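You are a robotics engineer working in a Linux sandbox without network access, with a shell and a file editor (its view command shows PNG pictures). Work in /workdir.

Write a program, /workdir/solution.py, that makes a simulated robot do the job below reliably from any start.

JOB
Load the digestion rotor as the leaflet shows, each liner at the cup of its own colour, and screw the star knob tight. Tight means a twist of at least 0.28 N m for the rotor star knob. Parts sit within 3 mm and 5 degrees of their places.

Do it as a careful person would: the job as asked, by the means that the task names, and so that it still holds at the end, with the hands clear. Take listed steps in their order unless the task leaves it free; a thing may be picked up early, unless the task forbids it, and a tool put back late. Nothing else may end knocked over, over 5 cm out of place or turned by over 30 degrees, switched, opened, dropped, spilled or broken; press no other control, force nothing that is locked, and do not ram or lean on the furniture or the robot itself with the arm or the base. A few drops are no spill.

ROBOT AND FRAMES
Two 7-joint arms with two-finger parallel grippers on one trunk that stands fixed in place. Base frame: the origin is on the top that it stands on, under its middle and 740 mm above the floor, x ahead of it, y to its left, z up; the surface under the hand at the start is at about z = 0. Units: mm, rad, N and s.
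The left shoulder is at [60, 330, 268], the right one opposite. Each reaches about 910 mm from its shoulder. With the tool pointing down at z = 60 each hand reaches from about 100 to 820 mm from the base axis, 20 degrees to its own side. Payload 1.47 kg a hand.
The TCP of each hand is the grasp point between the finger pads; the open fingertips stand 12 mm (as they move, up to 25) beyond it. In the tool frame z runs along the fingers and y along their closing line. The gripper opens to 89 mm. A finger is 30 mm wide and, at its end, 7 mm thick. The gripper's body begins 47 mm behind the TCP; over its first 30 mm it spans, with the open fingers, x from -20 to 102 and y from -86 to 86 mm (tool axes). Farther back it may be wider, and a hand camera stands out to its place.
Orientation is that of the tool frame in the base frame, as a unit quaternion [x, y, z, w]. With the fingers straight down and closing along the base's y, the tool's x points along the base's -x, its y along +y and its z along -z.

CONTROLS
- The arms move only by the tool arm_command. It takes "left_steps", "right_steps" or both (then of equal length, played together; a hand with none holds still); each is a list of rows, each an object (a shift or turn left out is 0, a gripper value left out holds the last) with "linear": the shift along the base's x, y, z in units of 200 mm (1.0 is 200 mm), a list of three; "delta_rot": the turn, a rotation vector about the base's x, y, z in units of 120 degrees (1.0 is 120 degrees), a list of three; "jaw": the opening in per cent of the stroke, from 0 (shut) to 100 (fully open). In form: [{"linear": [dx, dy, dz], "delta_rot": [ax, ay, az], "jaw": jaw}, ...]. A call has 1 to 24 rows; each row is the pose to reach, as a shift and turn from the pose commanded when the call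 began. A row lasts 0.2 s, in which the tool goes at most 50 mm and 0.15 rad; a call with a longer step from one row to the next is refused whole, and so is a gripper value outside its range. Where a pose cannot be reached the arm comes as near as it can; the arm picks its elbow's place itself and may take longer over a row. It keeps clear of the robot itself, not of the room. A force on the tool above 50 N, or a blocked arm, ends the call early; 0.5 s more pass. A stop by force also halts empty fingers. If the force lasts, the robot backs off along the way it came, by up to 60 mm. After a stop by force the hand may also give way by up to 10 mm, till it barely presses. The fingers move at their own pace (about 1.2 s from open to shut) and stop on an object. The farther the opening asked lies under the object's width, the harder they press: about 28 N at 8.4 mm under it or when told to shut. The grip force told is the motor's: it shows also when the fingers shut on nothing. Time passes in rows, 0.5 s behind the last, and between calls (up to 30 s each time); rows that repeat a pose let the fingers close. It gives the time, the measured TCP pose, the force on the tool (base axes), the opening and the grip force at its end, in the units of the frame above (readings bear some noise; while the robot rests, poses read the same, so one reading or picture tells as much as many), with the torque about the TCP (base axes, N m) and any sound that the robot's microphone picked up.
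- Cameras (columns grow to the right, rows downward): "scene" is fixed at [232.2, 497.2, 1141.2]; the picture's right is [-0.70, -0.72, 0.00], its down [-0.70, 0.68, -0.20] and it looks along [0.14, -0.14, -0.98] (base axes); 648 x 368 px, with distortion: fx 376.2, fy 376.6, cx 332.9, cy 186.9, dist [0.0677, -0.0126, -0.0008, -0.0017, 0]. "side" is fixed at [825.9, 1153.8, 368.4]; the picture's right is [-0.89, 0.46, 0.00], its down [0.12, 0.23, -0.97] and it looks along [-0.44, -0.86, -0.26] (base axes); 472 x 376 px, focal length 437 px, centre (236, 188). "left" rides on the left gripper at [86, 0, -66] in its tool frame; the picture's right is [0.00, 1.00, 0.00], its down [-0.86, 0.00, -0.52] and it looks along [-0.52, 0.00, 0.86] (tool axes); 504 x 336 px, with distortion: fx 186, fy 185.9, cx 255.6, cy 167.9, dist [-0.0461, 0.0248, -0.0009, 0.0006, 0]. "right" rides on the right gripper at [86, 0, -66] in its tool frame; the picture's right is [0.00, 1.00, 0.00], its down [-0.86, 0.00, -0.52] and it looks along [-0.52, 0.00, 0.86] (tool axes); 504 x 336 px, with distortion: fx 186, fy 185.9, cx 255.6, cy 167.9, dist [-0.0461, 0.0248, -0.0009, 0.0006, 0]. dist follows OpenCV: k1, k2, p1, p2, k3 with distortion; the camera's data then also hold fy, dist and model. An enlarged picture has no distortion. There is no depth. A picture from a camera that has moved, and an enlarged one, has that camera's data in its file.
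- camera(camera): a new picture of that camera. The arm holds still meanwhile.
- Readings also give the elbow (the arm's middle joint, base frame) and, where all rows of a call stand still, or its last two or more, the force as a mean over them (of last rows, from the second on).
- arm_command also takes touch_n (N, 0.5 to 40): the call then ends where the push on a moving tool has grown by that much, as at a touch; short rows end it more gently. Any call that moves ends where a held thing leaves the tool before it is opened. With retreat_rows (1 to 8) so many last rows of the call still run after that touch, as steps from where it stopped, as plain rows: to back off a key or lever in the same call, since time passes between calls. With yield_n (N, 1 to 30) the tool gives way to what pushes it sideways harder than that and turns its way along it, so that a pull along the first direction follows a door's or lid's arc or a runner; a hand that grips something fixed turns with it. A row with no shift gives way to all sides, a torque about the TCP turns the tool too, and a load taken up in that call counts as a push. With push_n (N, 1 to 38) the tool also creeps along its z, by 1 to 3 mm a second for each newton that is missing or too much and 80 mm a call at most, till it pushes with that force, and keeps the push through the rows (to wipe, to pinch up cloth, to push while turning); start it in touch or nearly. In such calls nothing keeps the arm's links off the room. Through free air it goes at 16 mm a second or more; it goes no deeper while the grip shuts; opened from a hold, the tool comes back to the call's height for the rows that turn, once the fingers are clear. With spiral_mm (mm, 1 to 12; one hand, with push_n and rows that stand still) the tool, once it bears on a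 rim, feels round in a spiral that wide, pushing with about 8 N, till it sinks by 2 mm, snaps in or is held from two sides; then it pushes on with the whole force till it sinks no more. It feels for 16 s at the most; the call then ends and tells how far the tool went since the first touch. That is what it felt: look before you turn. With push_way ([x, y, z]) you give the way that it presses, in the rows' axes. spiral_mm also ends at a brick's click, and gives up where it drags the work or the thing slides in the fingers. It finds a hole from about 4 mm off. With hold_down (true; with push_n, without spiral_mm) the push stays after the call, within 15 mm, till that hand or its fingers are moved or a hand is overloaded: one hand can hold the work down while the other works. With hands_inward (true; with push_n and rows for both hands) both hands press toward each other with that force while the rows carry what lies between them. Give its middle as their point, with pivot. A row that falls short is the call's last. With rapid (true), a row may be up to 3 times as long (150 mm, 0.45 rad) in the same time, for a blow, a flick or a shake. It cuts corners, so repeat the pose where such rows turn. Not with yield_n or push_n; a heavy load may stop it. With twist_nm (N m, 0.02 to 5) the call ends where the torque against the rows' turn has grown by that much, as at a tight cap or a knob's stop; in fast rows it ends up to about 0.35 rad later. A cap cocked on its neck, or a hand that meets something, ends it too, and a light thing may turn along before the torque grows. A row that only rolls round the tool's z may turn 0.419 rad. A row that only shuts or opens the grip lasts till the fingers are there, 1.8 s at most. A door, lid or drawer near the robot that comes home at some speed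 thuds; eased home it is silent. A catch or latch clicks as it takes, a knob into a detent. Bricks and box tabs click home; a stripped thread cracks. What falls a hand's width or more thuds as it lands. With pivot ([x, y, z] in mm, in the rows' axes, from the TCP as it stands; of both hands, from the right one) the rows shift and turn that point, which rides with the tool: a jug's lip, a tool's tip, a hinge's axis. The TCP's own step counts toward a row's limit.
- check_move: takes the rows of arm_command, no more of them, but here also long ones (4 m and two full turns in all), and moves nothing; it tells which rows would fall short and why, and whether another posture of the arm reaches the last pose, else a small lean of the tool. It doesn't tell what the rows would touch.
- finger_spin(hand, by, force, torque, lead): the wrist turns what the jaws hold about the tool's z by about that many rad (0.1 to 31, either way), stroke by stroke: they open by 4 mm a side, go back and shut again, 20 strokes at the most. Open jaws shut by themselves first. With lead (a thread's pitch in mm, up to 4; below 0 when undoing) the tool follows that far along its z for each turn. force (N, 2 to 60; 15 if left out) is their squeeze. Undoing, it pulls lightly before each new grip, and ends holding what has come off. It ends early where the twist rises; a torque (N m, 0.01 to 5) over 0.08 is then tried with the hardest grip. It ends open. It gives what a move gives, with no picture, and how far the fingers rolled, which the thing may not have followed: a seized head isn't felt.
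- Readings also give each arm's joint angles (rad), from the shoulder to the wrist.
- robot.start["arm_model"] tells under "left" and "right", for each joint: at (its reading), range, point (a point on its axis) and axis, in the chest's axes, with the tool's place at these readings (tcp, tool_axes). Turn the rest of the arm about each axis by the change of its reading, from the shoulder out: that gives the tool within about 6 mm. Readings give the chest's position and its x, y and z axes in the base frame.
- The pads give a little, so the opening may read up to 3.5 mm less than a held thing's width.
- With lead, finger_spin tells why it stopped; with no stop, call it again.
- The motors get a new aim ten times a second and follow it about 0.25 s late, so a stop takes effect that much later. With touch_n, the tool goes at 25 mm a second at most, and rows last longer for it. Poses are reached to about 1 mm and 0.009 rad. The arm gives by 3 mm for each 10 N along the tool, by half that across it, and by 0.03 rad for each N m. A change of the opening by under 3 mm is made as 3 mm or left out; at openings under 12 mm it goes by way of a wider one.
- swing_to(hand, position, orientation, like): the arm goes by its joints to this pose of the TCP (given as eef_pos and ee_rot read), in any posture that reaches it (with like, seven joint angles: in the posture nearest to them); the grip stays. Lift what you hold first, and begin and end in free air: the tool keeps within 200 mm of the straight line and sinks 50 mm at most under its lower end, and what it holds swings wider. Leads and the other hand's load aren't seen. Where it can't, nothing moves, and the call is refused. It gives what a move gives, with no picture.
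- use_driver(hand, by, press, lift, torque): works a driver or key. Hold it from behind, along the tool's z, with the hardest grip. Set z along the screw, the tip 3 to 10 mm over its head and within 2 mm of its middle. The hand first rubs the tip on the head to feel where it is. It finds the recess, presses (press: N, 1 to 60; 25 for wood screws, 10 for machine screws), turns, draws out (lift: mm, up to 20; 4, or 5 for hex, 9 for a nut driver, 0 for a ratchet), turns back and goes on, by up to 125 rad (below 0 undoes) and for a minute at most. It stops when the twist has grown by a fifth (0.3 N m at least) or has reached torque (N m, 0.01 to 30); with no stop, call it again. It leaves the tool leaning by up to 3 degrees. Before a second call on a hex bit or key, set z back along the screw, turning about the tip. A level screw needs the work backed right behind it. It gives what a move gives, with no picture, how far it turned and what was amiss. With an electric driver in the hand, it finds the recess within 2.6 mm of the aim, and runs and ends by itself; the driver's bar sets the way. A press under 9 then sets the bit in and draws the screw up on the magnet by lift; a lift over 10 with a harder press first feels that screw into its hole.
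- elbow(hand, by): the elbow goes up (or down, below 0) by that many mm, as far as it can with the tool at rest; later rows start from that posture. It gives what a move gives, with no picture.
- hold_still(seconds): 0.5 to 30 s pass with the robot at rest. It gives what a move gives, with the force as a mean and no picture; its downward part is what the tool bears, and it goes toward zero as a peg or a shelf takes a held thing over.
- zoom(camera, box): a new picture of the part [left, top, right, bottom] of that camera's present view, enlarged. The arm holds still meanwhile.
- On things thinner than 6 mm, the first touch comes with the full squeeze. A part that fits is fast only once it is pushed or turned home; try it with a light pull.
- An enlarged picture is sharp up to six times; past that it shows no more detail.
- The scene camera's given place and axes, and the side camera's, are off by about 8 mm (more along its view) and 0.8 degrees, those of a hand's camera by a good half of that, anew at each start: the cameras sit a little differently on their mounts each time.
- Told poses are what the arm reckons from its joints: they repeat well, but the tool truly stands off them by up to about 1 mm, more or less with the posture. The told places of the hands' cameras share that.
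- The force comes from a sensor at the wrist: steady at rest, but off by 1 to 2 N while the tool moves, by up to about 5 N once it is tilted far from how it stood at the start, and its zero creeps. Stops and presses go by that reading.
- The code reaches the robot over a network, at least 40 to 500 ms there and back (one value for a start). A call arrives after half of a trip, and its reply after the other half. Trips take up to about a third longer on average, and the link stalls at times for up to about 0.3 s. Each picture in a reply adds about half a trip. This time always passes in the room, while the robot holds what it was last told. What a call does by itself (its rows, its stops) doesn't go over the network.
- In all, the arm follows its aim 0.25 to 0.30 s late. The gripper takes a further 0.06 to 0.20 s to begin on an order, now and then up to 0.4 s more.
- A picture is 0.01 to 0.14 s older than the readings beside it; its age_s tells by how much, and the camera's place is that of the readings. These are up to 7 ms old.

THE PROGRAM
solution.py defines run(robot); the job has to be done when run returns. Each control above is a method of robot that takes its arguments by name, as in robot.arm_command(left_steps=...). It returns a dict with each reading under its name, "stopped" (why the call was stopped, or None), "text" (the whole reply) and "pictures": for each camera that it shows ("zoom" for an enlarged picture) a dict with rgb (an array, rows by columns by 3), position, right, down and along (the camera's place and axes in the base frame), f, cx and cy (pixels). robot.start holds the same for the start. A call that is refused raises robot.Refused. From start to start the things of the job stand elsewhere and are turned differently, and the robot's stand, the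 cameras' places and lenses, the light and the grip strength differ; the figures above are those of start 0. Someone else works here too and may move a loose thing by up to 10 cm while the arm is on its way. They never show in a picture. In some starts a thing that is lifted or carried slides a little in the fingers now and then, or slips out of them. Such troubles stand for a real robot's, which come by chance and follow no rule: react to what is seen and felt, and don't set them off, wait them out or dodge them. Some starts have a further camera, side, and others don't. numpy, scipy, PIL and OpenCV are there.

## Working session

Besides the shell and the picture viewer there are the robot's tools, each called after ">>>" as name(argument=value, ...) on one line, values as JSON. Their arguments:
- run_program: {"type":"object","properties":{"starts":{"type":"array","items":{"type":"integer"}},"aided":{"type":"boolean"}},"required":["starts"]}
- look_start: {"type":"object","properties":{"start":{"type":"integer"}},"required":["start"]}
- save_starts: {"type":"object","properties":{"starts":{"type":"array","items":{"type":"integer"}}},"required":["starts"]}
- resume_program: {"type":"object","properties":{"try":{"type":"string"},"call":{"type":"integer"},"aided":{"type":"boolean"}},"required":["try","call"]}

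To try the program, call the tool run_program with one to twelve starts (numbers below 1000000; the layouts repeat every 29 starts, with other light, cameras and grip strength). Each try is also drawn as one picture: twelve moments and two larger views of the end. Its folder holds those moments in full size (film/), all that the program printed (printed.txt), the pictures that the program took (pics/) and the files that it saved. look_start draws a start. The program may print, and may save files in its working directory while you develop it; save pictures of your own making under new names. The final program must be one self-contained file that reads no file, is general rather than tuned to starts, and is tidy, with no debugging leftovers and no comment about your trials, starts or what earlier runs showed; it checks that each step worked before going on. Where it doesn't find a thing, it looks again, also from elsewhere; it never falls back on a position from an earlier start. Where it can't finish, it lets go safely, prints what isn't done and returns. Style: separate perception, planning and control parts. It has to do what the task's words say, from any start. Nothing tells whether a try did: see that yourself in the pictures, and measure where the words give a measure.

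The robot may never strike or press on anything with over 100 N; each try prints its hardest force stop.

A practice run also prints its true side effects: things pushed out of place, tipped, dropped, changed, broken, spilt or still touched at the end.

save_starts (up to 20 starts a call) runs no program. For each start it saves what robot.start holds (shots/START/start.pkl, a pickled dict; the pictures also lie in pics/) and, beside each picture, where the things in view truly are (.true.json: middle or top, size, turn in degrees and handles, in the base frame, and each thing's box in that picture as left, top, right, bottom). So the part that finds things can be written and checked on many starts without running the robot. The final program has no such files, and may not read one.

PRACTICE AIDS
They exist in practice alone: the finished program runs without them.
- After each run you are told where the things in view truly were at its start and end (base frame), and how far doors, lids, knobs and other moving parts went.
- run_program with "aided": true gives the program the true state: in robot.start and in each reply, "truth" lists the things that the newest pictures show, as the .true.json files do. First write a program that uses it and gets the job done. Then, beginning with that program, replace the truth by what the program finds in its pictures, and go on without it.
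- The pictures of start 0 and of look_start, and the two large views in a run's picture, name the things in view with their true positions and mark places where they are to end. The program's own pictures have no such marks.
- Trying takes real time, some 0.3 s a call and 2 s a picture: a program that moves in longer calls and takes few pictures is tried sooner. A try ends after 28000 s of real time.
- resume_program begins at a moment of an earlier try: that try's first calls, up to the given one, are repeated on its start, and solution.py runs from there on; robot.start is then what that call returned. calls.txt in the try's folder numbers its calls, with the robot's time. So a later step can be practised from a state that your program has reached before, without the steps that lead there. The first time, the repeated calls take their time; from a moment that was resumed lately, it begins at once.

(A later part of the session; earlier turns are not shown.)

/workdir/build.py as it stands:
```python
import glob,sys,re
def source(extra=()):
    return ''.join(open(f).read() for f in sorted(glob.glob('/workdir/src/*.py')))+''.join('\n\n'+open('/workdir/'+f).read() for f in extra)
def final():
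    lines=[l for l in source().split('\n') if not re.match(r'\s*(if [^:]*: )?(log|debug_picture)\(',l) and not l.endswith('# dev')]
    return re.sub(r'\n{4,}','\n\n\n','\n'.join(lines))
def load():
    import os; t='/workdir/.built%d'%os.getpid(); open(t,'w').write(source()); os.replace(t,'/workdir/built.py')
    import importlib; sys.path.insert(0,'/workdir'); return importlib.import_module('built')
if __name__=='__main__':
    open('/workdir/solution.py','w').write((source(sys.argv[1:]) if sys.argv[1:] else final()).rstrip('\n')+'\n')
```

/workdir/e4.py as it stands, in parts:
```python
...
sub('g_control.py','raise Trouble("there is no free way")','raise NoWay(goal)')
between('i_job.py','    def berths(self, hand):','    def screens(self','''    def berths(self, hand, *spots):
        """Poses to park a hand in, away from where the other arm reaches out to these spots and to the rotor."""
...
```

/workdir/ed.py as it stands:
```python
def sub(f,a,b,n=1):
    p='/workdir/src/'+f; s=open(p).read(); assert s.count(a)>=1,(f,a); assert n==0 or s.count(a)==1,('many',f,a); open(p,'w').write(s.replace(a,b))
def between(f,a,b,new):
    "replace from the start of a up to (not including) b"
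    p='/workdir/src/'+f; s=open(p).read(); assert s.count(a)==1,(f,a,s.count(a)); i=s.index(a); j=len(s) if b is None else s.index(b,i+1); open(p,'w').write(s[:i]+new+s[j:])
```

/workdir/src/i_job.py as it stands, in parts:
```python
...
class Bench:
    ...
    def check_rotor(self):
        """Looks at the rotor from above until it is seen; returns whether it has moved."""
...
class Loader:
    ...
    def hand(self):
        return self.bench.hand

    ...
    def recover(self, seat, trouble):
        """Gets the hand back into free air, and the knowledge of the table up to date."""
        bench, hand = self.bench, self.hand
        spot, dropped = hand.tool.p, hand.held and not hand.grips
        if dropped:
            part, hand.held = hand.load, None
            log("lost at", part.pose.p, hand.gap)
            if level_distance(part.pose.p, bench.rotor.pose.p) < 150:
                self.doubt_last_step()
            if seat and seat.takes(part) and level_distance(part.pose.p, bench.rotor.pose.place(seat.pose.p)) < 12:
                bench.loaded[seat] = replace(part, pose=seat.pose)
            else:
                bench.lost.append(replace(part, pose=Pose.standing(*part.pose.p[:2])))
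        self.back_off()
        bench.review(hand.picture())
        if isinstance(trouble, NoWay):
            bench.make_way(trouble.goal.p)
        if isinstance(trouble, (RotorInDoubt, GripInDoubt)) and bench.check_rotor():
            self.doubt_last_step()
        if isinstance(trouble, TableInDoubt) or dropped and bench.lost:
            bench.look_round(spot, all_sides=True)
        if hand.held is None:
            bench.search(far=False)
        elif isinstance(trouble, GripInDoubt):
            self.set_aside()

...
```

```bash
cd /workdir && for d in runs/066_start311 runs/070_start344 runs/026_start14; do echo == $d; cat $d/printed.txt | cut -c1-160 | head -8; grep -B8 -A14 "rotor is not where" $d/log.txt | grep -v " pic " | cut -c1-170; done; grep -l "met something" runs/0[3-8]*/printed.txt | tr '\n' ' '
```

```text
== runs/066_start311
sleeve at the yellow cup: the rotor is not where it was
liner at the blue cup: a move was stopped: stopped in row 6 (right hand): the held thing left the tool; the commanded pose is now the measured one
The rotor is loaded and the knob tightened to 0.49 N m.
== runs/070_start344
sleeve at the green cup: the rotor is not where it was
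The rotor is loaded and the knob tightened to 0.46 N m.
real 739 s, cpu 54 s, calls 496
 67     [call 67 elbow] None 
 67 elbow raised 70.00 44.57 [ 0.92 -0.71 -0.19  2.59 -0.3   1.2  -1.8 ]
 67 arrived left [ 0.92 -0.71 -0.19  2.59 -0.3   1.2  -1.8 ] 
 68 held 0.82 shift [ 0.4   0.21 -1.03] turn [-0.  -0.2 -0. ] gap 40.00
 68 measure rotor -0.02 shift [-4.97  4.85 -0.06] top [-4.97  4.85 -0.06] tilt 0.00
 68 TRACE 
 68 PRINT sleeve at the green cup: the rotor is not where it was
 70 arrived left [ 0.96 -0.47 -0.35  2.17 -0.16  1.42 -2.04] 
 71 sight rotor 0.68 [423.4  173.29   0.27] 1.46
 71 put sleeve at the green cup 13.33 [ -0.46 341.36  81.46  -2.19   0.     0.17  -0.  ]
 72 arrived left [ 0.88 -0.56 -0.29  2.49 -0.34  1.13 -1.88] 
 73 held 0.81 shift [-0.15 -0.38  0.55] turn [-0.03  0.14  0.  ] gap 40.00
 73 measure rotor 0.84 shift [ 0.11  0.11 -0.03] top [ 0.11  0.11 -0.03] tilt 0.00
 75 held 0.87 shift [0.2  0.31 0.29] turn [ 0.07 -0.02  0.  ] gap 40.00
 75 measure rotor 0.86 shift [ 0.19 -0.25 -0.08] top [ 0.19 -0.25 -0.08] tilt 0.00
 75   off [-0.37 -0.25 57.59] 0.10 [ 0.85 -0.38 -0.34  2.7  -0.4   0.75 -1.82]
 78     [call 78 arm_command] stopped in row 13 (left hand): the force on the tool changed by as much as was asked; the commanded pose now lies on the row's line, as far 
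== runs/026_start14
sleeve at the red cup: the rotor is not where it was
liner at the yellow cup: a move was stopped: stopped in row 4 (right hand): the held thing left the tool; the commanded pose is now the measured one
The rotor is loaded and the knob tightened to 0.44 N m.
real 491 s, cpu 37 s, calls 485
 67 gripped 40.00 26.3 [-0.2 -0.6  1.3]
 69 put sleeve at the red cup 12.59 [  0.42 261.89  81.23   2.    -0.     0.17   0.  ]
 71     [call 71 elbow] None 
 72 held 0.82 shift [0.13 0.06 0.35] turn [ 0.16 -0.06  0.  ] gap 40.00
 72 measure rotor 0.17 shift [ 5.64  6.14 -0.01] top [ 5.64  6.14 -0.01] tilt 0.00
 72 PRINT sleeve at the red cup: the rotor is not where it was
 75     [call 75 elbow] None 
 76 sight rotor 0.89 [ 298.87 -259.19   -0.1 ] 1.40
 76 put sleeve at the red cup -9.47 [  0.41 200.77  80.87  -0.15  -0.     0.18   0.  ]
 79     [call 79 elbow] None 
 80 held 0.82 shift [-0.59 -0.12 -0.19] turn [-0.32  0.16 -0.  ] gap 39.70
 80 measure rotor 0.77 shift [-0.47  1.59  0.4 ] top [-0.47  1.58  0.4 ] tilt 0.00
 82 held 0.84 shift [-0.09  0.45  0.06] turn [ 0.16 -0.14  0.  ] gap 39.70
 82 measure rotor 0.69 shift [ 0.25 -0.04 -0.13] top [ 0.25 -0.04 -0.13] tilt 0.00
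 82   off [-0.35 -0.53 56.42] 0.29 [ 0.09 -0.78  0.31  2.9   0.24  1.18 -0.07]
 85     [call 85 arm_command] stopped in row 11 (right hand): the force on the tool changed by as much as was asked; the commanded pose now lies on the row's line, as far
runs/031_start64/printed.txt grep: runs/066_start311/log.txt: No such file or directory
```

```bash
cd /workdir && python3 - <<'EOF'
from ed import *
sub('i_job.py', '''        if isinstance(trouble, (RotorInDoubt, GripInDoubt)) and bench.check_rotor():
''', '''        if (isinstance(trouble, (RotorInDoubt, GripInDoubt, TableInDoubt)) or hand.wary) and bench.check_rotor():
''')
EOF
python3 build.py && awk 'length>120' solution.py; python3 lint.py; cp solution.py final_v6.py; python3 build.py dev_log.py; cat chk.py
```

```text
unused []
undefined []
"""summary of a batch from its logs"""
import sys,glob,re
for d in sorted(glob.glob('runs/%s_start*'%sys.argv[1])):
    t=open(d+'/printed.txt').read()
    print(d[5:], 'OK' if 'is loaded' in t else 'FAIL', 'slips',t.count('left the'), 'ARM' if 'ARM' in t else '', 'Traceback' if 'Traceback' in open(d+'/log.txt').read() else '')
```

>>> run_program(starts=[394,395,396,397,398,399,400,401,402,403,404,405])

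```text
start 394: the program ran to its end; ended at 930 s after 492 calls; force stops 0; side effects: none; picture: runs/092_start394/film.png
truly, at the start (base frame, mm): digestion rotor middle [339.0, 222.0, 84.0], turned 47.0 degrees; pressure sleeve middle [479.0, 278.0, 42.0], turned -89.0 degrees; red banded liner middle [196.0, -38.0, 52.0], turned -152.0 degrees; liner lid middle [476.0, 488.0, 14.0], turned -13.0 degrees; pressure sleeve middle [559.0, 305.0, 42.0], turned -72.0 degrees; yellow banded liner middle [254.0, 29.0, 52.0], turned -20.0 degrees; liner lid middle [582.0, 504.0, 14.0], turned -139.0 degrees; pressure sleeve middle [475.0, 161.0, 42.0], turned 101.0 degrees; green banded liner middle [320.0, 0.0, 52.0], turned -5.0 degrees; liner lid middle [417.0, 87.0, 14.0], turned -85.0 degrees; pressure sleeve middle [533.0, 203.0, 42.0], turned -146.0 degrees; blue banded liner middle [302.0, 64.0, 52.0], turned 34.0 degrees; liner lid middle [266.0, -119.0, 14.0], turned -134.0 degrees; rotor clamping cross middle [711.0, 440.0, 15.0], turned 4.0 degrees; rotor star knob middle [125.0, -3.0, 11.0], turned -91.0 degrees; leaflet middle [523.0, -25.0, 133.0], turned -135.0 degrees
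truly, at the end (base frame, mm): digestion rotor middle [338.0, 222.0, 84.0], turned 46.0 degrees; pressure sleeve middle [339.0, 166.0, 56.0], turned -178.0 degrees; red banded liner middle [339.0, 166.0, 66.0], turned -131.0 degrees; liner lid middle [339.0, 165.0, 124.0], turned -58.0 degrees; pressure sleeve middle [282.0, 221.0, 56.0], turned 149.0 degrees; yellow banded liner middle [395.0, 223.0, 66.0], turned 23.0 degrees; liner lid middle [337.0, 278.0, 124.0], turned -149.0 degrees; pressure sleeve middle [395.0, 222.0, 56.0], turned 112.0 degrees; green banded liner middle [337.0, 277.0, 66.0], turned 97.0 degrees; liner lid middle [282.0, 221.0, 124.0], turned 156.0 degrees; pressure sleeve middle [337.0, 277.0, 56.0], turned -55.0 degrees; blue banded liner middle [282.0, 221.0, 66.0], turned 6.0 degrees; liner lid middle [395.0, 223.0, 124.0], turned -3.0 degrees; rotor clamping cross middle [338.0, 222.0, 138.0], turned -44.0 degrees; rotor star knob middle [338.0, 222.0, 164.0], turned -54.0 degrees
lid at the green cup: the part is no longer where it was
The rotor is loaded and the knob tightened to 0.46 N m.
real 571 s, cpu 39 s, calls 492

start 395: the program ran to its end; ended at 876 s after 479 calls; force stops 0; side effects: none; picture: runs/092_start395/film.png
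truly, at the start (base frame, mm): digestion rotor middle [382.0, 139.0, 84.0], turned -37.0 degrees; pressure sleeve middle [224.0, 283.0, 42.0], turned 58.0 degrees; red banded liner middle [272.0, -83.0, 52.0], turned -160.0 degrees; liner lid middle [356.0, 366.0, 14.0], turned -7.0 degrees; pressure sleeve middle [562.0, 229.0, 42.0], turned 75.0 degrees; yellow banded liner middle [235.0, 200.0, 52.0], turned 23.0 degrees; liner lid middle [473.0, 259.0, 14.0], turned -88.0 degrees; pressure sleeve middle [487.0, 626.0, 42.0], turned -175.0 degrees; green banded liner middle [269.0, -8.0, 52.0], turned 144.0 degrees; liner lid middle [153.0, 221.0, 14.0], turned -77.0 degrees; pressure sleeve middle [614.0, 368.0, 42.0], turned 51.0 degrees; blue banded liner middle [166.0, 66.0, 52.0], turned -108.0 degrees; liner lid middle [206.0, -136.0, 14.0], turned -53.0 degrees; rotor clamping cross middle [477.0, 425.0, 15.0], turned 162.0 degrees; rotor star knob middle [108.0, 131.0, 11.0], turned -105.0 degrees; leaflet middle [544.0, -25.0, 133.0], turned -136.0 degrees
truly, at the end (base frame, mm): digestion rotor middle [382.0, 139.0, 84.0], turned -37.0 degrees; pressure sleeve middle [438.0, 147.0, 56.0], turned 6.0 degrees; red banded liner middle [327.0, 130.0, 66.0], turned 62.0 degrees; liner lid middle [327.0, 131.0, 124.0], turned -98.0 degrees; pressure sleeve middle [390.0, 84.0, 56.0], turned 44.0 degrees; yellow banded liner middle [390.0, 83.0, 66.0], turned -1.0 degrees; liner lid middle [374.0, 194.0, 124.0], turned -29.0 degrees; pressure sleeve middle [374.0, 194.0, 56.0], turned -107.0 degrees; green banded liner middle [438.0, 147.0, 66.0], turned -174.0 degrees; liner lid middle [438.0, 147.0, 124.0], turned -59.0 degrees; pressure sleeve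 middle [327.0, 130.0, 56.0], turned -110.0 degrees; blue banded liner middle [374.0, 194.0, 66.0], turned 31.0 degrees; liner lid middle [390.0, 83.0, 124.0], turned -14.0 degrees; rotor clamping cross middle [383.0, 139.0, 138.0], turned 143.0 degrees; rotor star knob middle [382.0, 139.0, 164.0], turned -8.0 degrees
The rotor is loaded and the knob tightened to 0.46 N m.
real 554 s, cpu 40 s, calls 479

start 396: the program ran to its end; ended at 765 s after 468 calls; force stops 0; side effects: none; picture: runs/092_start396/film.png
truly, at the start (base frame, mm): digestion rotor middle [323.0, 187.0, 84.0], turned -141.0 degrees; pressure sleeve middle [327.0, 487.0, 42.0], turned -2.0 degrees; red banded liner middle [194.0, -88.0, 52.0], turned -62.0 degrees; liner lid middle [530.0, 206.0, 14.0], turned 97.0 degrees; pressure sleeve middle [217.0, 336.0, 42.0], turned 72.0 degrees; yellow banded liner middle [202.0, 13.0, 52.0], turned -23.0 degrees; liner lid middle [149.0, 270.0, 14.0], turned -15.0 degrees; pressure sleeve middle [437.0, 372.0, 42.0], turned -49.0 degrees; green banded liner middle [289.0, -38.0, 52.0], turned -157.0 degrees; liner lid middle [260.0, 49.0, 14.0], turned 58.0 degrees; pressure sleeve middle [627.0, 434.0, 42.0], turned -96.0 degrees; blue banded liner middle [166.0, 118.0, 52.0], turned 69.0 degrees; liner lid middle [368.0, 33.0, 14.0], turned -114.0 degrees; rotor clamping cross middle [700.0, 295.0, 15.0], turned 134.0 degrees; rotor star knob middle [110.0, 51.0, 11.0], turned -1.0 degrees; leaflet middle [513.0, -30.0, 133.0], turned -135.0 degrees
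truly, at the end (base frame, mm): digestion rotor middle [323.0, 187.0, 84.0], turned -141.0 degrees; pressure sleeve middle [317.0, 132.0, 56.0], turned -118.0 degrees; red banded liner middle [329.0, 243.0, 66.0], turned -56.0 degrees; liner lid middle [329.0, 243.0, 124.0], turned 121.0 degrees; pressure sleeve middle [378.0, 181.0, 56.0], turned 47.0 degrees; yellow banded liner middle [267.0, 193.0, 66.0], turned -120.0 degrees; liner lid middle [379.0, 180.0, 124.0], turned -21.0 degrees; pressure sleeve middle [329.0, 243.0, 56.0], turned 26.0 degrees; green banded liner middle [317.0, 132.0, 66.0], turned -165.0 degrees; liner lid middle [318.0, 131.0, 124.0], turned 76.0 degrees; pressure sleeve middle [267.0, 193.0, 56.0], turned 102.0 degrees; blue banded liner middle [378.0, 180.0, 66.0], turned 100.0 degrees; liner lid middle [267.0, 193.0, 124.0], turned 140.0 degrees; rotor clamping cross middle [323.0, 187.0, 138.0], turned 129.0 degrees; rotor star knob middle [323.0, 187.0, 164.0], turned -26.0 degrees
lid at the red cup: the part is no longer where it was
The rotor is loaded and the knob tightened to 0.45 N m.
real 518 s, cpu 36 s, calls 468

start 397: the program ran to its end; ended at 823 s after 476 calls; force stops 0; side effects: none; picture: runs/092_start397/film.png
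truly, at the start (base frame, mm): digestion rotor middle [332.0, 178.0, 84.0], turned -131.0 degrees; pressure sleeve middle [593.0, 343.0, 42.0], turned 132.0 degrees; red banded liner middle [217.0, 3.0, 52.0], turned -104.0 degrees; liner lid middle [268.0, 341.0, 14.0], turned 117.0 degrees; pressure sleeve middle [461.0, 281.0, 42.0], turned -51.0 degrees; yellow banded liner middle [161.0, 296.0, 52.0], turned -97.0 degrees; liner lid middle [562.0, 425.0, 14.0], turned 167.0 degrees; pressure sleeve middle [376.0, 363.0, 42.0], turned 58.0 degrees; green banded liner middle [231.0, 83.0, 52.0], turned 172.0 degrees; liner lid middle [170.0, 148.0, 14.0], turned 52.0 degrees; pressure sleeve middle [514.0, 497.0, 42.0], turned 142.0 degrees; blue banded liner middle [169.0, 35.0, 52.0], turned -36.0 degrees; liner lid middle [101.0, 203.0, 14.0], turned -165.0 degrees; rotor clamping cross middle [711.0, 440.0, 15.0], turned -67.0 degrees; rotor star knob middle [60.0, 71.0, 11.0], turned -167.0 degrees; leaflet middle [604.0, 44.0, 133.0], turned -138.0 degrees
truly, at the end (base frame, mm): digestion rotor middle [332.0, 178.0, 84.0], turned -131.0 degrees; pressure sleeve middle [388.0, 182.0, 56.0], turned 104.0 degrees; red banded liner middle [329.0, 234.0, 66.0], turned 17.0 degrees; liner lid middle [329.0, 234.0, 124.0], turned 141.0 degrees; pressure sleeve middle [329.0, 234.0, 56.0], turned 41.0 degrees; yellow banded liner middle [277.0, 174.0, 66.0], turned 139.0 degrees; liner lid middle [277.0, 173.0, 124.0], turned 30.0 degrees; pressure sleeve middle [336.0, 122.0, 56.0], turned -29.0 degrees; green banded liner middle [336.0, 122.0, 66.0], turned 173.0 degrees; liner lid middle [336.0, 122.0, 124.0], turned 75.0 degrees; pressure sleeve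 middle [277.0, 174.0, 56.0], turned -14.0 degrees; blue banded liner middle [389.0, 182.0, 66.0], turned 24.0 degrees; liner lid middle [389.0, 181.0, 124.0], turned -121.0 degrees; rotor clamping cross middle [332.0, 177.0, 138.0], turned -132.0 degrees; rotor star knob middle [332.0, 178.0, 164.0], turned -164.0 degrees
The rotor is loaded and the knob tightened to 0.47 N m.
real 530 s, cpu 41 s, calls 476

start 398: the program ran to its end; ended at 700 s after 450 calls; force stops 0; side effects: none; picture: runs/092_start398/film.png
truly, at the start (base frame, mm): digestion rotor middle [330.0, -172.0, 84.0], turned -137.0 degrees; pressure sleeve middle [268.0, -365.0, 42.0], turned 110.0 degrees; red banded liner middle [557.0, -205.0, 52.0], turned 84.0 degrees; liner lid middle [294.0, 73.0, 14.0], turned 134.0 degrees; pressure sleeve middle [480.0, -125.0, 42.0], turned -70.0 degrees; yellow banded liner middle [455.0, -346.0, 52.0], turned -6.0 degrees; liner lid middle [197.0, -105.0, 14.0], turned -37.0 degrees; pressure sleeve middle [48.0, -183.0, 42.0], turned -171.0 degrees; green banded liner middle [496.0, -234.0, 52.0], turned -159.0 degrees; liner lid middle [393.0, -423.0, 14.0], turned 82.0 degrees; pressure sleeve middle [196.0, -313.0, 42.0], turned -135.0 degrees; blue banded liner middle [546.0, -466.0, 52.0], turned 145.0 degrees; liner lid middle [349.0, -475.0, 14.0], turned 99.0 degrees; rotor clamping cross middle [170.0, 108.0, 15.0], turned 49.0 degrees; rotor star knob middle [609.0, -366.0, 11.0], turned -107.0 degrees; leaflet middle [591.0, -32.0, 133.0], turned -45.0 degrees
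truly, at the end (base frame, mm): digestion rotor middle [330.0, -172.0, 84.0], turned -137.0 degrees; pressure sleeve middle [274.0, -170.0, 56.0], turned -92.0 degrees; red banded liner middle [332.0, -115.0, 66.0], turned 124.0 degrees; liner lid middle [332.0, -115.0, 124.0], turned 113.0 degrees; pressure sleeve middle [329.0, -228.0, 56.0], turned -111.0 degrees; yellow banded liner middle [274.0, -170.0, 66.0], turned 144.0 degrees; liner lid middle [274.0, -169.0, 124.0], turned 21.0 degrees; pressure sleeve middle [331.0, -115.0, 56.0], turned 158.0 degrees; green banded liner middle [329.0, -228.0, 66.0], turned 127.0 degrees; liner lid middle [387.0, -173.0, 124.0], turned 120.0 degrees; pressure sleeve middle [386.0, -173.0, 56.0], turned -130.0 degrees; blue banded liner middle [386.0, -173.0, 66.0], turned -179.0 degrees; liner lid middle [329.0, -228.0, 124.0], turned 114.0 degrees; rotor clamping cross middle [331.0, -171.0, 138.0], turned 43.0 degrees; rotor star knob middle [330.0, -172.0, 164.0], turned -78.0 degrees
The rotor is loaded and the knob tightened to 0.46 N m.
real 479 s, cpu 31 s, calls 450

start 399: the program ran to its end; ended at 723 s after 496 calls; force stops 0; side effects: none; picture: runs/092_start399/film.png
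truly, at the start (base frame, mm): digestion rotor middle [302.0, 165.0, 84.0], turned -130.0 degrees; pressure sleeve middle [502.0, 366.0, 42.0], turned -24.0 degrees; red banded liner middle [112.0, -46.0, 52.0], turned 135.0 degrees; liner lid middle [638.0, 314.0, 14.0], turned 20.0 degrees; pressure sleeve middle [404.0, 59.0, 42.0], turned -46.0 degrees; yellow banded liner middle [131.0, 136.0, 52.0], turned 179.0 degrees; liner lid middle [381.0, 388.0, 14.0], turned 87.0 degrees; pressure sleeve middle [289.0, 459.0, 42.0], turned -160.0 degrees; green banded liner middle [210.0, -20.0, 52.0], turned 154.0 degrees; liner lid middle [347.0, 10.0, 14.0], turned -16.0 degrees; pressure sleeve middle [394.0, 292.0, 42.0], turned -116.0 degrees; blue banded liner middle [49.0, 115.0, 52.0], turned -179.0 degrees; liner lid middle [217.0, 298.0, 14.0], turned 103.0 degrees; rotor clamping cross middle [601.0, 457.0, 15.0], turned -27.0 degrees; rotor star knob middle [163.0, -95.0, 11.0], turned -150.0 degrees; leaflet middle [500.0, -54.0, 133.0], turned -135.0 degrees
truly, at the end (base frame, mm): digestion rotor middle [302.0, 165.0, 84.0], turned -130.0 degrees; pressure sleeve middle [358.0, 169.0, 56.0], turned -51.0 degrees; red banded liner middle [298.0, 220.0, 66.0], turned -93.0 degrees; liner lid middle [298.0, 220.0, 124.0], turned 35.0 degrees; pressure sleeve middle [247.0, 160.0, 56.0], turned 159.0 degrees; yellow banded liner middle [247.0, 159.0, 66.0], turned 116.0 degrees; liner lid middle [308.0, 108.0, 124.0], turned 31.0 degrees; pressure sleeve middle [307.0, 108.0, 56.0], turned 115.0 degrees; green banded liner middle [308.0, 108.0, 66.0], turned 157.0 degrees; liner lid middle [247.0, 159.0, 124.0], turned -41.0 degrees; pressure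 sleeve middle [298.0, 220.0, 56.0], turned -31.0 degrees; blue banded liner middle [358.0, 169.0, 66.0], turned -114.0 degrees; liner lid middle [358.0, 169.0, 124.0], turned 57.0 degrees; rotor clamping cross middle [303.0, 165.0, 138.0], turned -40.0 degrees; rotor star knob middle [302.0, 165.0, 164.0], turned -80.0 degrees
lid at the green cup: the part is no longer where it was
The rotor is loaded and the knob tightened to 0.46 N m.
real 507 s, cpu 38 s, calls 496

start 400: the program ran to its end; ended at 682 s after 470 calls; force stops 0; side effects: none; picture: runs/092_start400/film.png
truly, at the start (base frame, mm): digestion rotor middle [339.0, 198.0, 84.0], turned -135.0 degrees; pressure sleeve middle [256.0, 494.0, 42.0], turned -125.0 degrees; red banded liner middle [256.0, -88.0, 52.0], turned -51.0 degrees; liner lid middle [463.0, 385.0, 14.0], turned 34.0 degrees; pressure sleeve middle [567.0, 301.0, 42.0], turned 121.0 degrees; yellow banded liner middle [158.0, 127.0, 52.0], turned 168.0 degrees; liner lid middle [162.0, 278.0, 14.0], turned -41.0 degrees; pressure sleeve middle [643.0, 441.0, 42.0], turned -62.0 degrees; green banded liner middle [258.0, 14.0, 52.0], turned 144.0 degrees; liner lid middle [376.0, 413.0, 14.0], turned -23.0 degrees; pressure sleeve middle [492.0, 163.0, 42.0], turned 169.0 degrees; blue banded liner middle [68.0, 57.0, 52.0], turned 61.0 degrees; liner lid middle [392.0, 57.0, 14.0], turned -126.0 degrees; rotor clamping cross middle [522.0, 561.0, 15.0], turned 47.0 degrees; rotor star knob middle [146.0, -37.0, 11.0], turned -127.0 degrees; leaflet middle [560.0, -1.0, 133.0], turned -134.0 degrees
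truly, at the end (base frame, mm): digestion rotor middle [339.0, 198.0, 84.0], turned -135.0 degrees; pressure sleeve middle [283.0, 198.0, 56.0], turned 45.0 degrees; red banded liner middle [340.0, 253.0, 66.0], turned 67.0 degrees; liner lid middle [341.0, 254.0, 124.0], turned 33.0 degrees; pressure sleeve middle [340.0, 253.0, 56.0], turned -149.0 degrees; yellow banded liner middle [283.0, 198.0, 66.0], turned 80.0 degrees; liner lid middle [396.0, 197.0, 124.0], turned -52.0 degrees; pressure sleeve middle [396.0, 197.0, 56.0], turned -84.0 degrees; green banded liner middle [339.0, 142.0, 66.0], turned 146.0 degrees; liner lid middle [283.0, 198.0, 124.0], turned -163.0 degrees; pressure sleeve middle [339.0, 142.0, 56.0], turned 78.0 degrees; blue banded liner middle [396.0, 197.0, 66.0], turned 159.0 degrees; liner lid middle [339.0, 142.0, 124.0], turned -119.0 degrees; rotor clamping cross middle [340.0, 198.0, 138.0], turned -45.0 degrees; rotor star knob middle [339.0, 198.0, 164.0], turned -97.0 degrees
lid at the red cup: the part is no longer where it was
The rotor is loaded and the knob tightened to 0.48 N m.
real 478 s, cpu 35 s, calls 470

start 401: the program ran to its end; ended at 780 s after 482 calls; force stops 0; side effects: none; picture: runs/092_start401/film.png
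truly, at the start (base frame, mm): digestion rotor middle [301.0, 229.0, 84.0], turned -135.0 degrees; pressure sleeve middle [600.0, 281.0, 42.0], turned 31.0 degrees; red banded liner middle [250.0, -113.0, 52.0], turned -49.0 degrees; liner lid middle [522.0, 612.0, 14.0], turned -144.0 degrees; pressure sleeve middle [516.0, 364.0, 42.0], turned 11.0 degrees; yellow banded liner middle [175.0, 152.0, 52.0], turned 137.0 degrees; liner lid middle [422.0, 291.0, 14.0], turned -41.0 degrees; pressure sleeve middle [547.0, 199.0, 42.0], turned -76.0 degrees; green banded liner middle [365.0, 88.0, 52.0], turned 123.0 degrees; liner lid middle [264.0, 21.0, 14.0], turned 101.0 degrees; pressure sleeve middle [449.0, 152.0, 42.0], turned -124.0 degrees; blue banded liner middle [202.0, -15.0, 52.0], turned 138.0 degrees; liner lid middle [130.0, 247.0, 14.0], turned -117.0 degrees; rotor clamping cross middle [770.0, 377.0, 15.0], turned -95.0 degrees; rotor star knob middle [126.0, -98.0, 11.0], turned 156.0 degrees; leaflet middle [550.0, -19.0, 133.0], turned -136.0 degrees
truly, at the end (base frame, mm): digestion rotor middle [300.0, 229.0, 84.0], turned -135.0 degrees; pressure sleeve middle [245.0, 229.0, 56.0], turned -129.0 degrees; red banded liner middle [301.0, 284.0, 66.0], turned 1.0 degrees; liner lid middle [302.0, 285.0, 124.0], turned -145.0 degrees; pressure sleeve middle [301.0, 173.0, 56.0], turned -79.0 degrees; yellow banded liner middle [245.0, 229.0, 66.0], turned 48.0 degrees; liner lid middle [301.0, 173.0, 124.0], turned -91.0 degrees; pressure sleeve middle [357.0, 228.0, 56.0], turned -86.0 degrees; green banded liner middle [301.0, 173.0, 66.0], turned 113.0 degrees; liner lid middle [244.0, 229.0, 124.0], turned 61.0 degrees; pressure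 sleeve middle [301.0, 284.0, 56.0], turned -4.0 degrees; blue banded liner middle [357.0, 228.0, 66.0], turned -164.0 degrees; liner lid middle [357.0, 228.0, 124.0], turned -77.0 degrees; rotor clamping cross middle [301.0, 229.0, 138.0], turned 134.0 degrees; rotor star knob middle [300.0, 229.0, 164.0], turned -167.0 degrees
The rotor is loaded and the knob tightened to 0.45 N m.
real 541 s, cpu 51 s, calls 482

start 402: the program ran to its end; ended at 1149 s after 544 calls; force stops 0; side effects: none; picture: runs/092_start402/film.png
truly, at the start (base frame, mm): digestion rotor middle [365.0, 160.0, 84.0], turned 127.0 degrees; pressure sleeve middle [342.0, 377.0, 42.0], turned -62.0 degrees; red banded liner middle [341.0, -144.0, 52.0], turned 20.0 degrees; liner lid middle [689.0, 361.0, 14.0], turned 139.0 degrees; pressure sleeve middle [426.0, 494.0, 42.0], turned -92.0 degrees; yellow banded liner middle [281.0, 40.0, 52.0], turned 148.0 degrees; liner lid middle [286.0, 291.0, 14.0], turned -121.0 degrees; pressure sleeve middle [523.0, 250.0, 42.0], turned -79.0 degrees; green banded liner middle [297.0, -28.0, 52.0], turned -84.0 degrees; liner lid middle [203.0, 112.0, 14.0], turned -121.0 degrees; pressure sleeve middle [447.0, 295.0, 42.0], turned 105.0 degrees; blue banded liner middle [91.0, 163.0, 52.0], turned -121.0 degrees; liner lid middle [156.0, 48.0, 14.0], turned 158.0 degrees; rotor clamping cross middle [552.0, 559.0, 15.0], turned -153.0 degrees; rotor star knob middle [227.0, -136.0, 11.0], turned -41.0 degrees; leaflet middle [556.0, 23.0, 133.0], turned -132.0 degrees
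truly, at the end (base frame, mm): digestion rotor middle [365.0, 160.0, 84.0], turned 127.0 degrees; pressure sleeve middle [421.0, 152.0, 56.0], turned -91.0 degrees; red banded liner middle [421.0, 152.0, 66.0], turned -20.0 degrees; liner lid middle [310.0, 168.0, 124.0], turned 11.0 degrees; pressure sleeve middle [357.0, 104.0, 56.0], turned 149.0 degrees; yellow banded liner middle [374.0, 215.0, 66.0], turned -104.0 degrees; liner lid middle [421.0, 152.0, 124.0], turned -129.0 degrees; pressure sleeve middle [309.0, 168.0, 56.0], turned 143.0 degrees; green banded liner middle [310.0, 168.0, 66.0], turned 174.0 degrees; liner lid middle [374.0, 215.0, 124.0], turned -39.0 degrees; pressure sleeve middle [373.0, 215.0, 56.0], turned -174.0 degrees; blue banded liner middle [356.0, 104.0, 66.0], turned -111.0 degrees; liner lid middle [357.0, 104.0, 124.0], turned -160.0 degrees; rotor clamping cross middle [366.0, 160.0, 138.0], turned -144.0 degrees; rotor star knob middle [365.0, 160.0, 164.0], turned 60.0 degrees
The rotor is loaded and the knob tightened to 0.45 N m.
real 752 s, cpu 152 s, calls 544

start 403: the program ran to its end; ended at 832 s after 493 calls; force stops 0; side effects: none; picture: runs/092_start403/film.png
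truly, at the start (base frame, mm): digestion rotor middle [347.0, 205.0, 84.0], turned -138.0 degrees; pressure sleeve middle [417.0, 359.0, 42.0], turned 106.0 degrees; red banded liner middle [281.0, 8.0, 52.0], turned 160.0 degrees; liner lid middle [417.0, 61.0, 14.0], turned -7.0 degrees; pressure sleeve middle [606.0, 304.0, 42.0], turned 138.0 degrees; yellow banded liner middle [226.0, 106.0, 52.0], turned -30.0 degrees; liner lid middle [374.0, 572.0, 14.0], turned 148.0 degrees; pressure sleeve middle [482.0, 466.0, 42.0], turned -90.0 degrees; green banded liner middle [328.0, -35.0, 52.0], turned -136.0 degrees; liner lid middle [499.0, 272.0, 14.0], turned -93.0 degrees; pressure sleeve middle [183.0, 338.0, 42.0], turned 82.0 degrees; blue banded liner middle [144.0, 52.0, 52.0], turned 30.0 degrees; liner lid middle [129.0, -21.0, 14.0], turned 157.0 degrees; rotor clamping cross middle [618.0, 451.0, 15.0], turned 46.0 degrees; rotor star knob middle [65.0, -58.0, 11.0], turned -27.0 degrees; leaflet middle [544.0, -19.0, 133.0], turned -134.0 degrees
truly, at the end (base frame, mm): digestion rotor middle [347.0, 205.0, 84.0], turned -138.0 degrees; pressure sleeve middle [350.0, 261.0, 56.0], turned -168.0 degrees; red banded liner middle [350.0, 261.0, 66.0], turned -83.0 degrees; liner lid middle [291.0, 208.0, 124.0], turned -131.0 degrees; pressure sleeve middle [343.0, 149.0, 56.0], turned 43.0 degrees; yellow banded liner middle [291.0, 208.0, 66.0], turned -122.0 degrees; liner lid middle [403.0, 202.0, 124.0], turned 84.0 degrees; pressure sleeve middle [291.0, 208.0, 56.0], turned 109.0 degrees; green banded liner middle [343.0, 149.0, 66.0], turned -140.0 degrees; liner lid middle [350.0, 261.0, 124.0], turned -67.0 degrees; pressure sleeve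 middle [403.0, 202.0, 56.0], turned 58.0 degrees; blue banded liner middle [403.0, 202.0, 66.0], turned 84.0 degrees; liner lid middle [344.0, 149.0, 124.0], turned -164.0 degrees; rotor clamping cross middle [347.0, 205.0, 138.0], turned 42.0 degrees; rotor star knob middle [347.0, 205.0, 164.0], turned 25.0 degrees
lid at the yellow cup: the part is no longer where it was
The rotor is loaded and the knob tightened to 0.46 N m.
real 548 s, cpu 35 s, calls 493

start 404: the program ran to its end; ended at 826 s after 470 calls; force stops 0; side effects: none; picture: runs/092_start404/film.png
truly, at the start (base frame, mm): digestion rotor middle [258.0, 253.0, 84.0], turned -42.0 degrees; pressure sleeve middle [475.0, 236.0, 42.0], turned -29.0 degrees; red banded liner middle [205.0, -140.0, 52.0], turned -137.0 degrees; liner lid middle [282.0, 81.0, 14.0], turned -112.0 degrees; pressure sleeve middle [451.0, 405.0, 42.0], turned 83.0 degrees; yellow banded liner middle [180.0, 106.0, 52.0], turned 103.0 degrees; liner lid middle [367.0, 159.0, 14.0], turned -73.0 degrees; pressure sleeve middle [587.0, 252.0, 42.0], turned -141.0 degrees; green banded liner middle [314.0, 14.0, 52.0], turned -71.0 degrees; liner lid middle [458.0, 311.0, 14.0], turned 124.0 degrees; pressure sleeve middle [611.0, 354.0, 42.0], turned -98.0 degrees; blue banded liner middle [62.0, 128.0, 52.0], turned 32.0 degrees; liner lid middle [445.0, 144.0, 14.0], turned -45.0 degrees; rotor clamping cross middle [554.0, 476.0, 15.0], turned 56.0 degrees; rotor star knob middle [207.0, -59.0, 11.0], turned 123.0 degrees; leaflet middle [550.0, -21.0, 133.0], turned -136.0 degrees
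truly, at the end (base frame, mm): digestion rotor middle [259.0, 253.0, 84.0], turned -42.0 degrees; pressure sleeve middle [203.0, 249.0, 56.0], turned -109.0 degrees; red banded liner middle [203.0, 249.0, 66.0], turned 147.0 degrees; liner lid middle [262.0, 196.0, 124.0], turned -99.0 degrees; pressure sleeve middle [256.0, 309.0, 56.0], turned 126.0 degrees; yellow banded liner middle [262.0, 197.0, 66.0], turned 106.0 degrees; liner lid middle [256.0, 308.0, 124.0], turned -9.0 degrees; pressure sleeve middle [315.0, 255.0, 56.0], turned -143.0 degrees; green banded liner middle [316.0, 255.0, 66.0], turned -45.0 degrees; liner lid middle [204.0, 249.0, 124.0], turned 8.0 degrees; pressure sleeve middle [261.0, 197.0, 56.0], turned -175.0 degrees; blue banded liner middle [256.0, 308.0, 66.0], turned -170.0 degrees; liner lid middle [315.0, 255.0, 124.0], turned -32.0 degrees; rotor clamping cross middle [259.0, 253.0, 138.0], turned 48.0 degrees; rotor star knob middle [259.0, 253.0, 164.0], turned -156.0 degrees
The rotor is loaded and the knob tightened to 0.46 N m.
real 573 s, cpu 50 s, calls 470

start 405: the program ran to its end; ended at 682 s after 446 calls; force stops 0; side effects: none; picture: runs/092_start405/film.png
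truly, at the start (base frame, mm): digestion rotor middle [320.0, 174.0, 84.0], turned -133.0 degrees; pressure sleeve middle [633.0, 272.0, 42.0], turned 23.0 degrees; red banded liner middle [314.0, -170.0, 52.0], turned -180.0 degrees; liner lid middle [424.0, 506.0, 14.0], turned -124.0 degrees; pressure sleeve middle [756.0, 370.0, 42.0], turned -79.0 degrees; yellow banded liner middle [271.0, 30.0, 52.0], turned 149.0 degrees; liner lid middle [507.0, 144.0, 14.0], turned -133.0 degrees; pressure sleeve middle [403.0, 399.0, 42.0], turned 42.0 degrees; green banded liner middle [309.0, -44.0, 52.0], turned -79.0 degrees; liner lid middle [320.0, 402.0, 14.0], turned -43.0 degrees; pressure sleeve middle [529.0, 325.0, 42.0], turned -169.0 degrees; blue banded liner middle [106.0, 97.0, 52.0], turned -79.0 degrees; liner lid middle [183.0, 289.0, 14.0], turned 115.0 degrees; rotor clamping cross middle [616.0, 570.0, 15.0], turned -138.0 degrees; rotor star knob middle [206.0, -122.0, 11.0], turned 117.0 degrees; leaflet middle [577.0, 12.0, 133.0], turned -135.0 degrees
truly, at the end (base frame, mm): digestion rotor middle [320.0, 174.0, 84.0], turned -133.0 degrees; pressure sleeve middle [322.0, 118.0, 56.0], turned -55.0 degrees; red banded liner middle [318.0, 230.0, 66.0], turned -176.0 degrees; liner lid middle [264.0, 172.0, 124.0], turned 109.0 degrees; pressure sleeve middle [376.0, 176.0, 56.0], turned 142.0 degrees; yellow banded liner middle [263.0, 172.0, 66.0], turned 58.0 degrees; liner lid middle [322.0, 118.0, 124.0], turned 169.0 degrees; pressure sleeve middle [264.0, 172.0, 56.0], turned -117.0 degrees; green banded liner middle [322.0, 118.0, 66.0], turned -79.0 degrees; liner lid middle [319.0, 230.0, 124.0], turned -21.0 degrees; pressure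 sleeve middle [318.0, 230.0, 56.0], turned -88.0 degrees; blue banded liner middle [376.0, 176.0, 66.0], turned -25.0 degrees; liner lid middle [377.0, 176.0, 124.0], turned 87.0 degrees; rotor clamping cross middle [320.0, 174.0, 138.0], turned 136.0 degrees; rotor star knob middle [320.0, 174.0, 164.0], turned 172.0 degrees
The rotor is loaded and the knob tightened to 0.46 N m.
real 488 s, cpu 33 s, calls 446
```

```bash
cd /workdir && python3 build.py && cmp solution.py final_v6.py && echo same; awk 'length>120' solution.py; python3 lint.py; wc solution.py
```

```text
same
unused []
undefined []
  2680  15961 132943 solution.py
```

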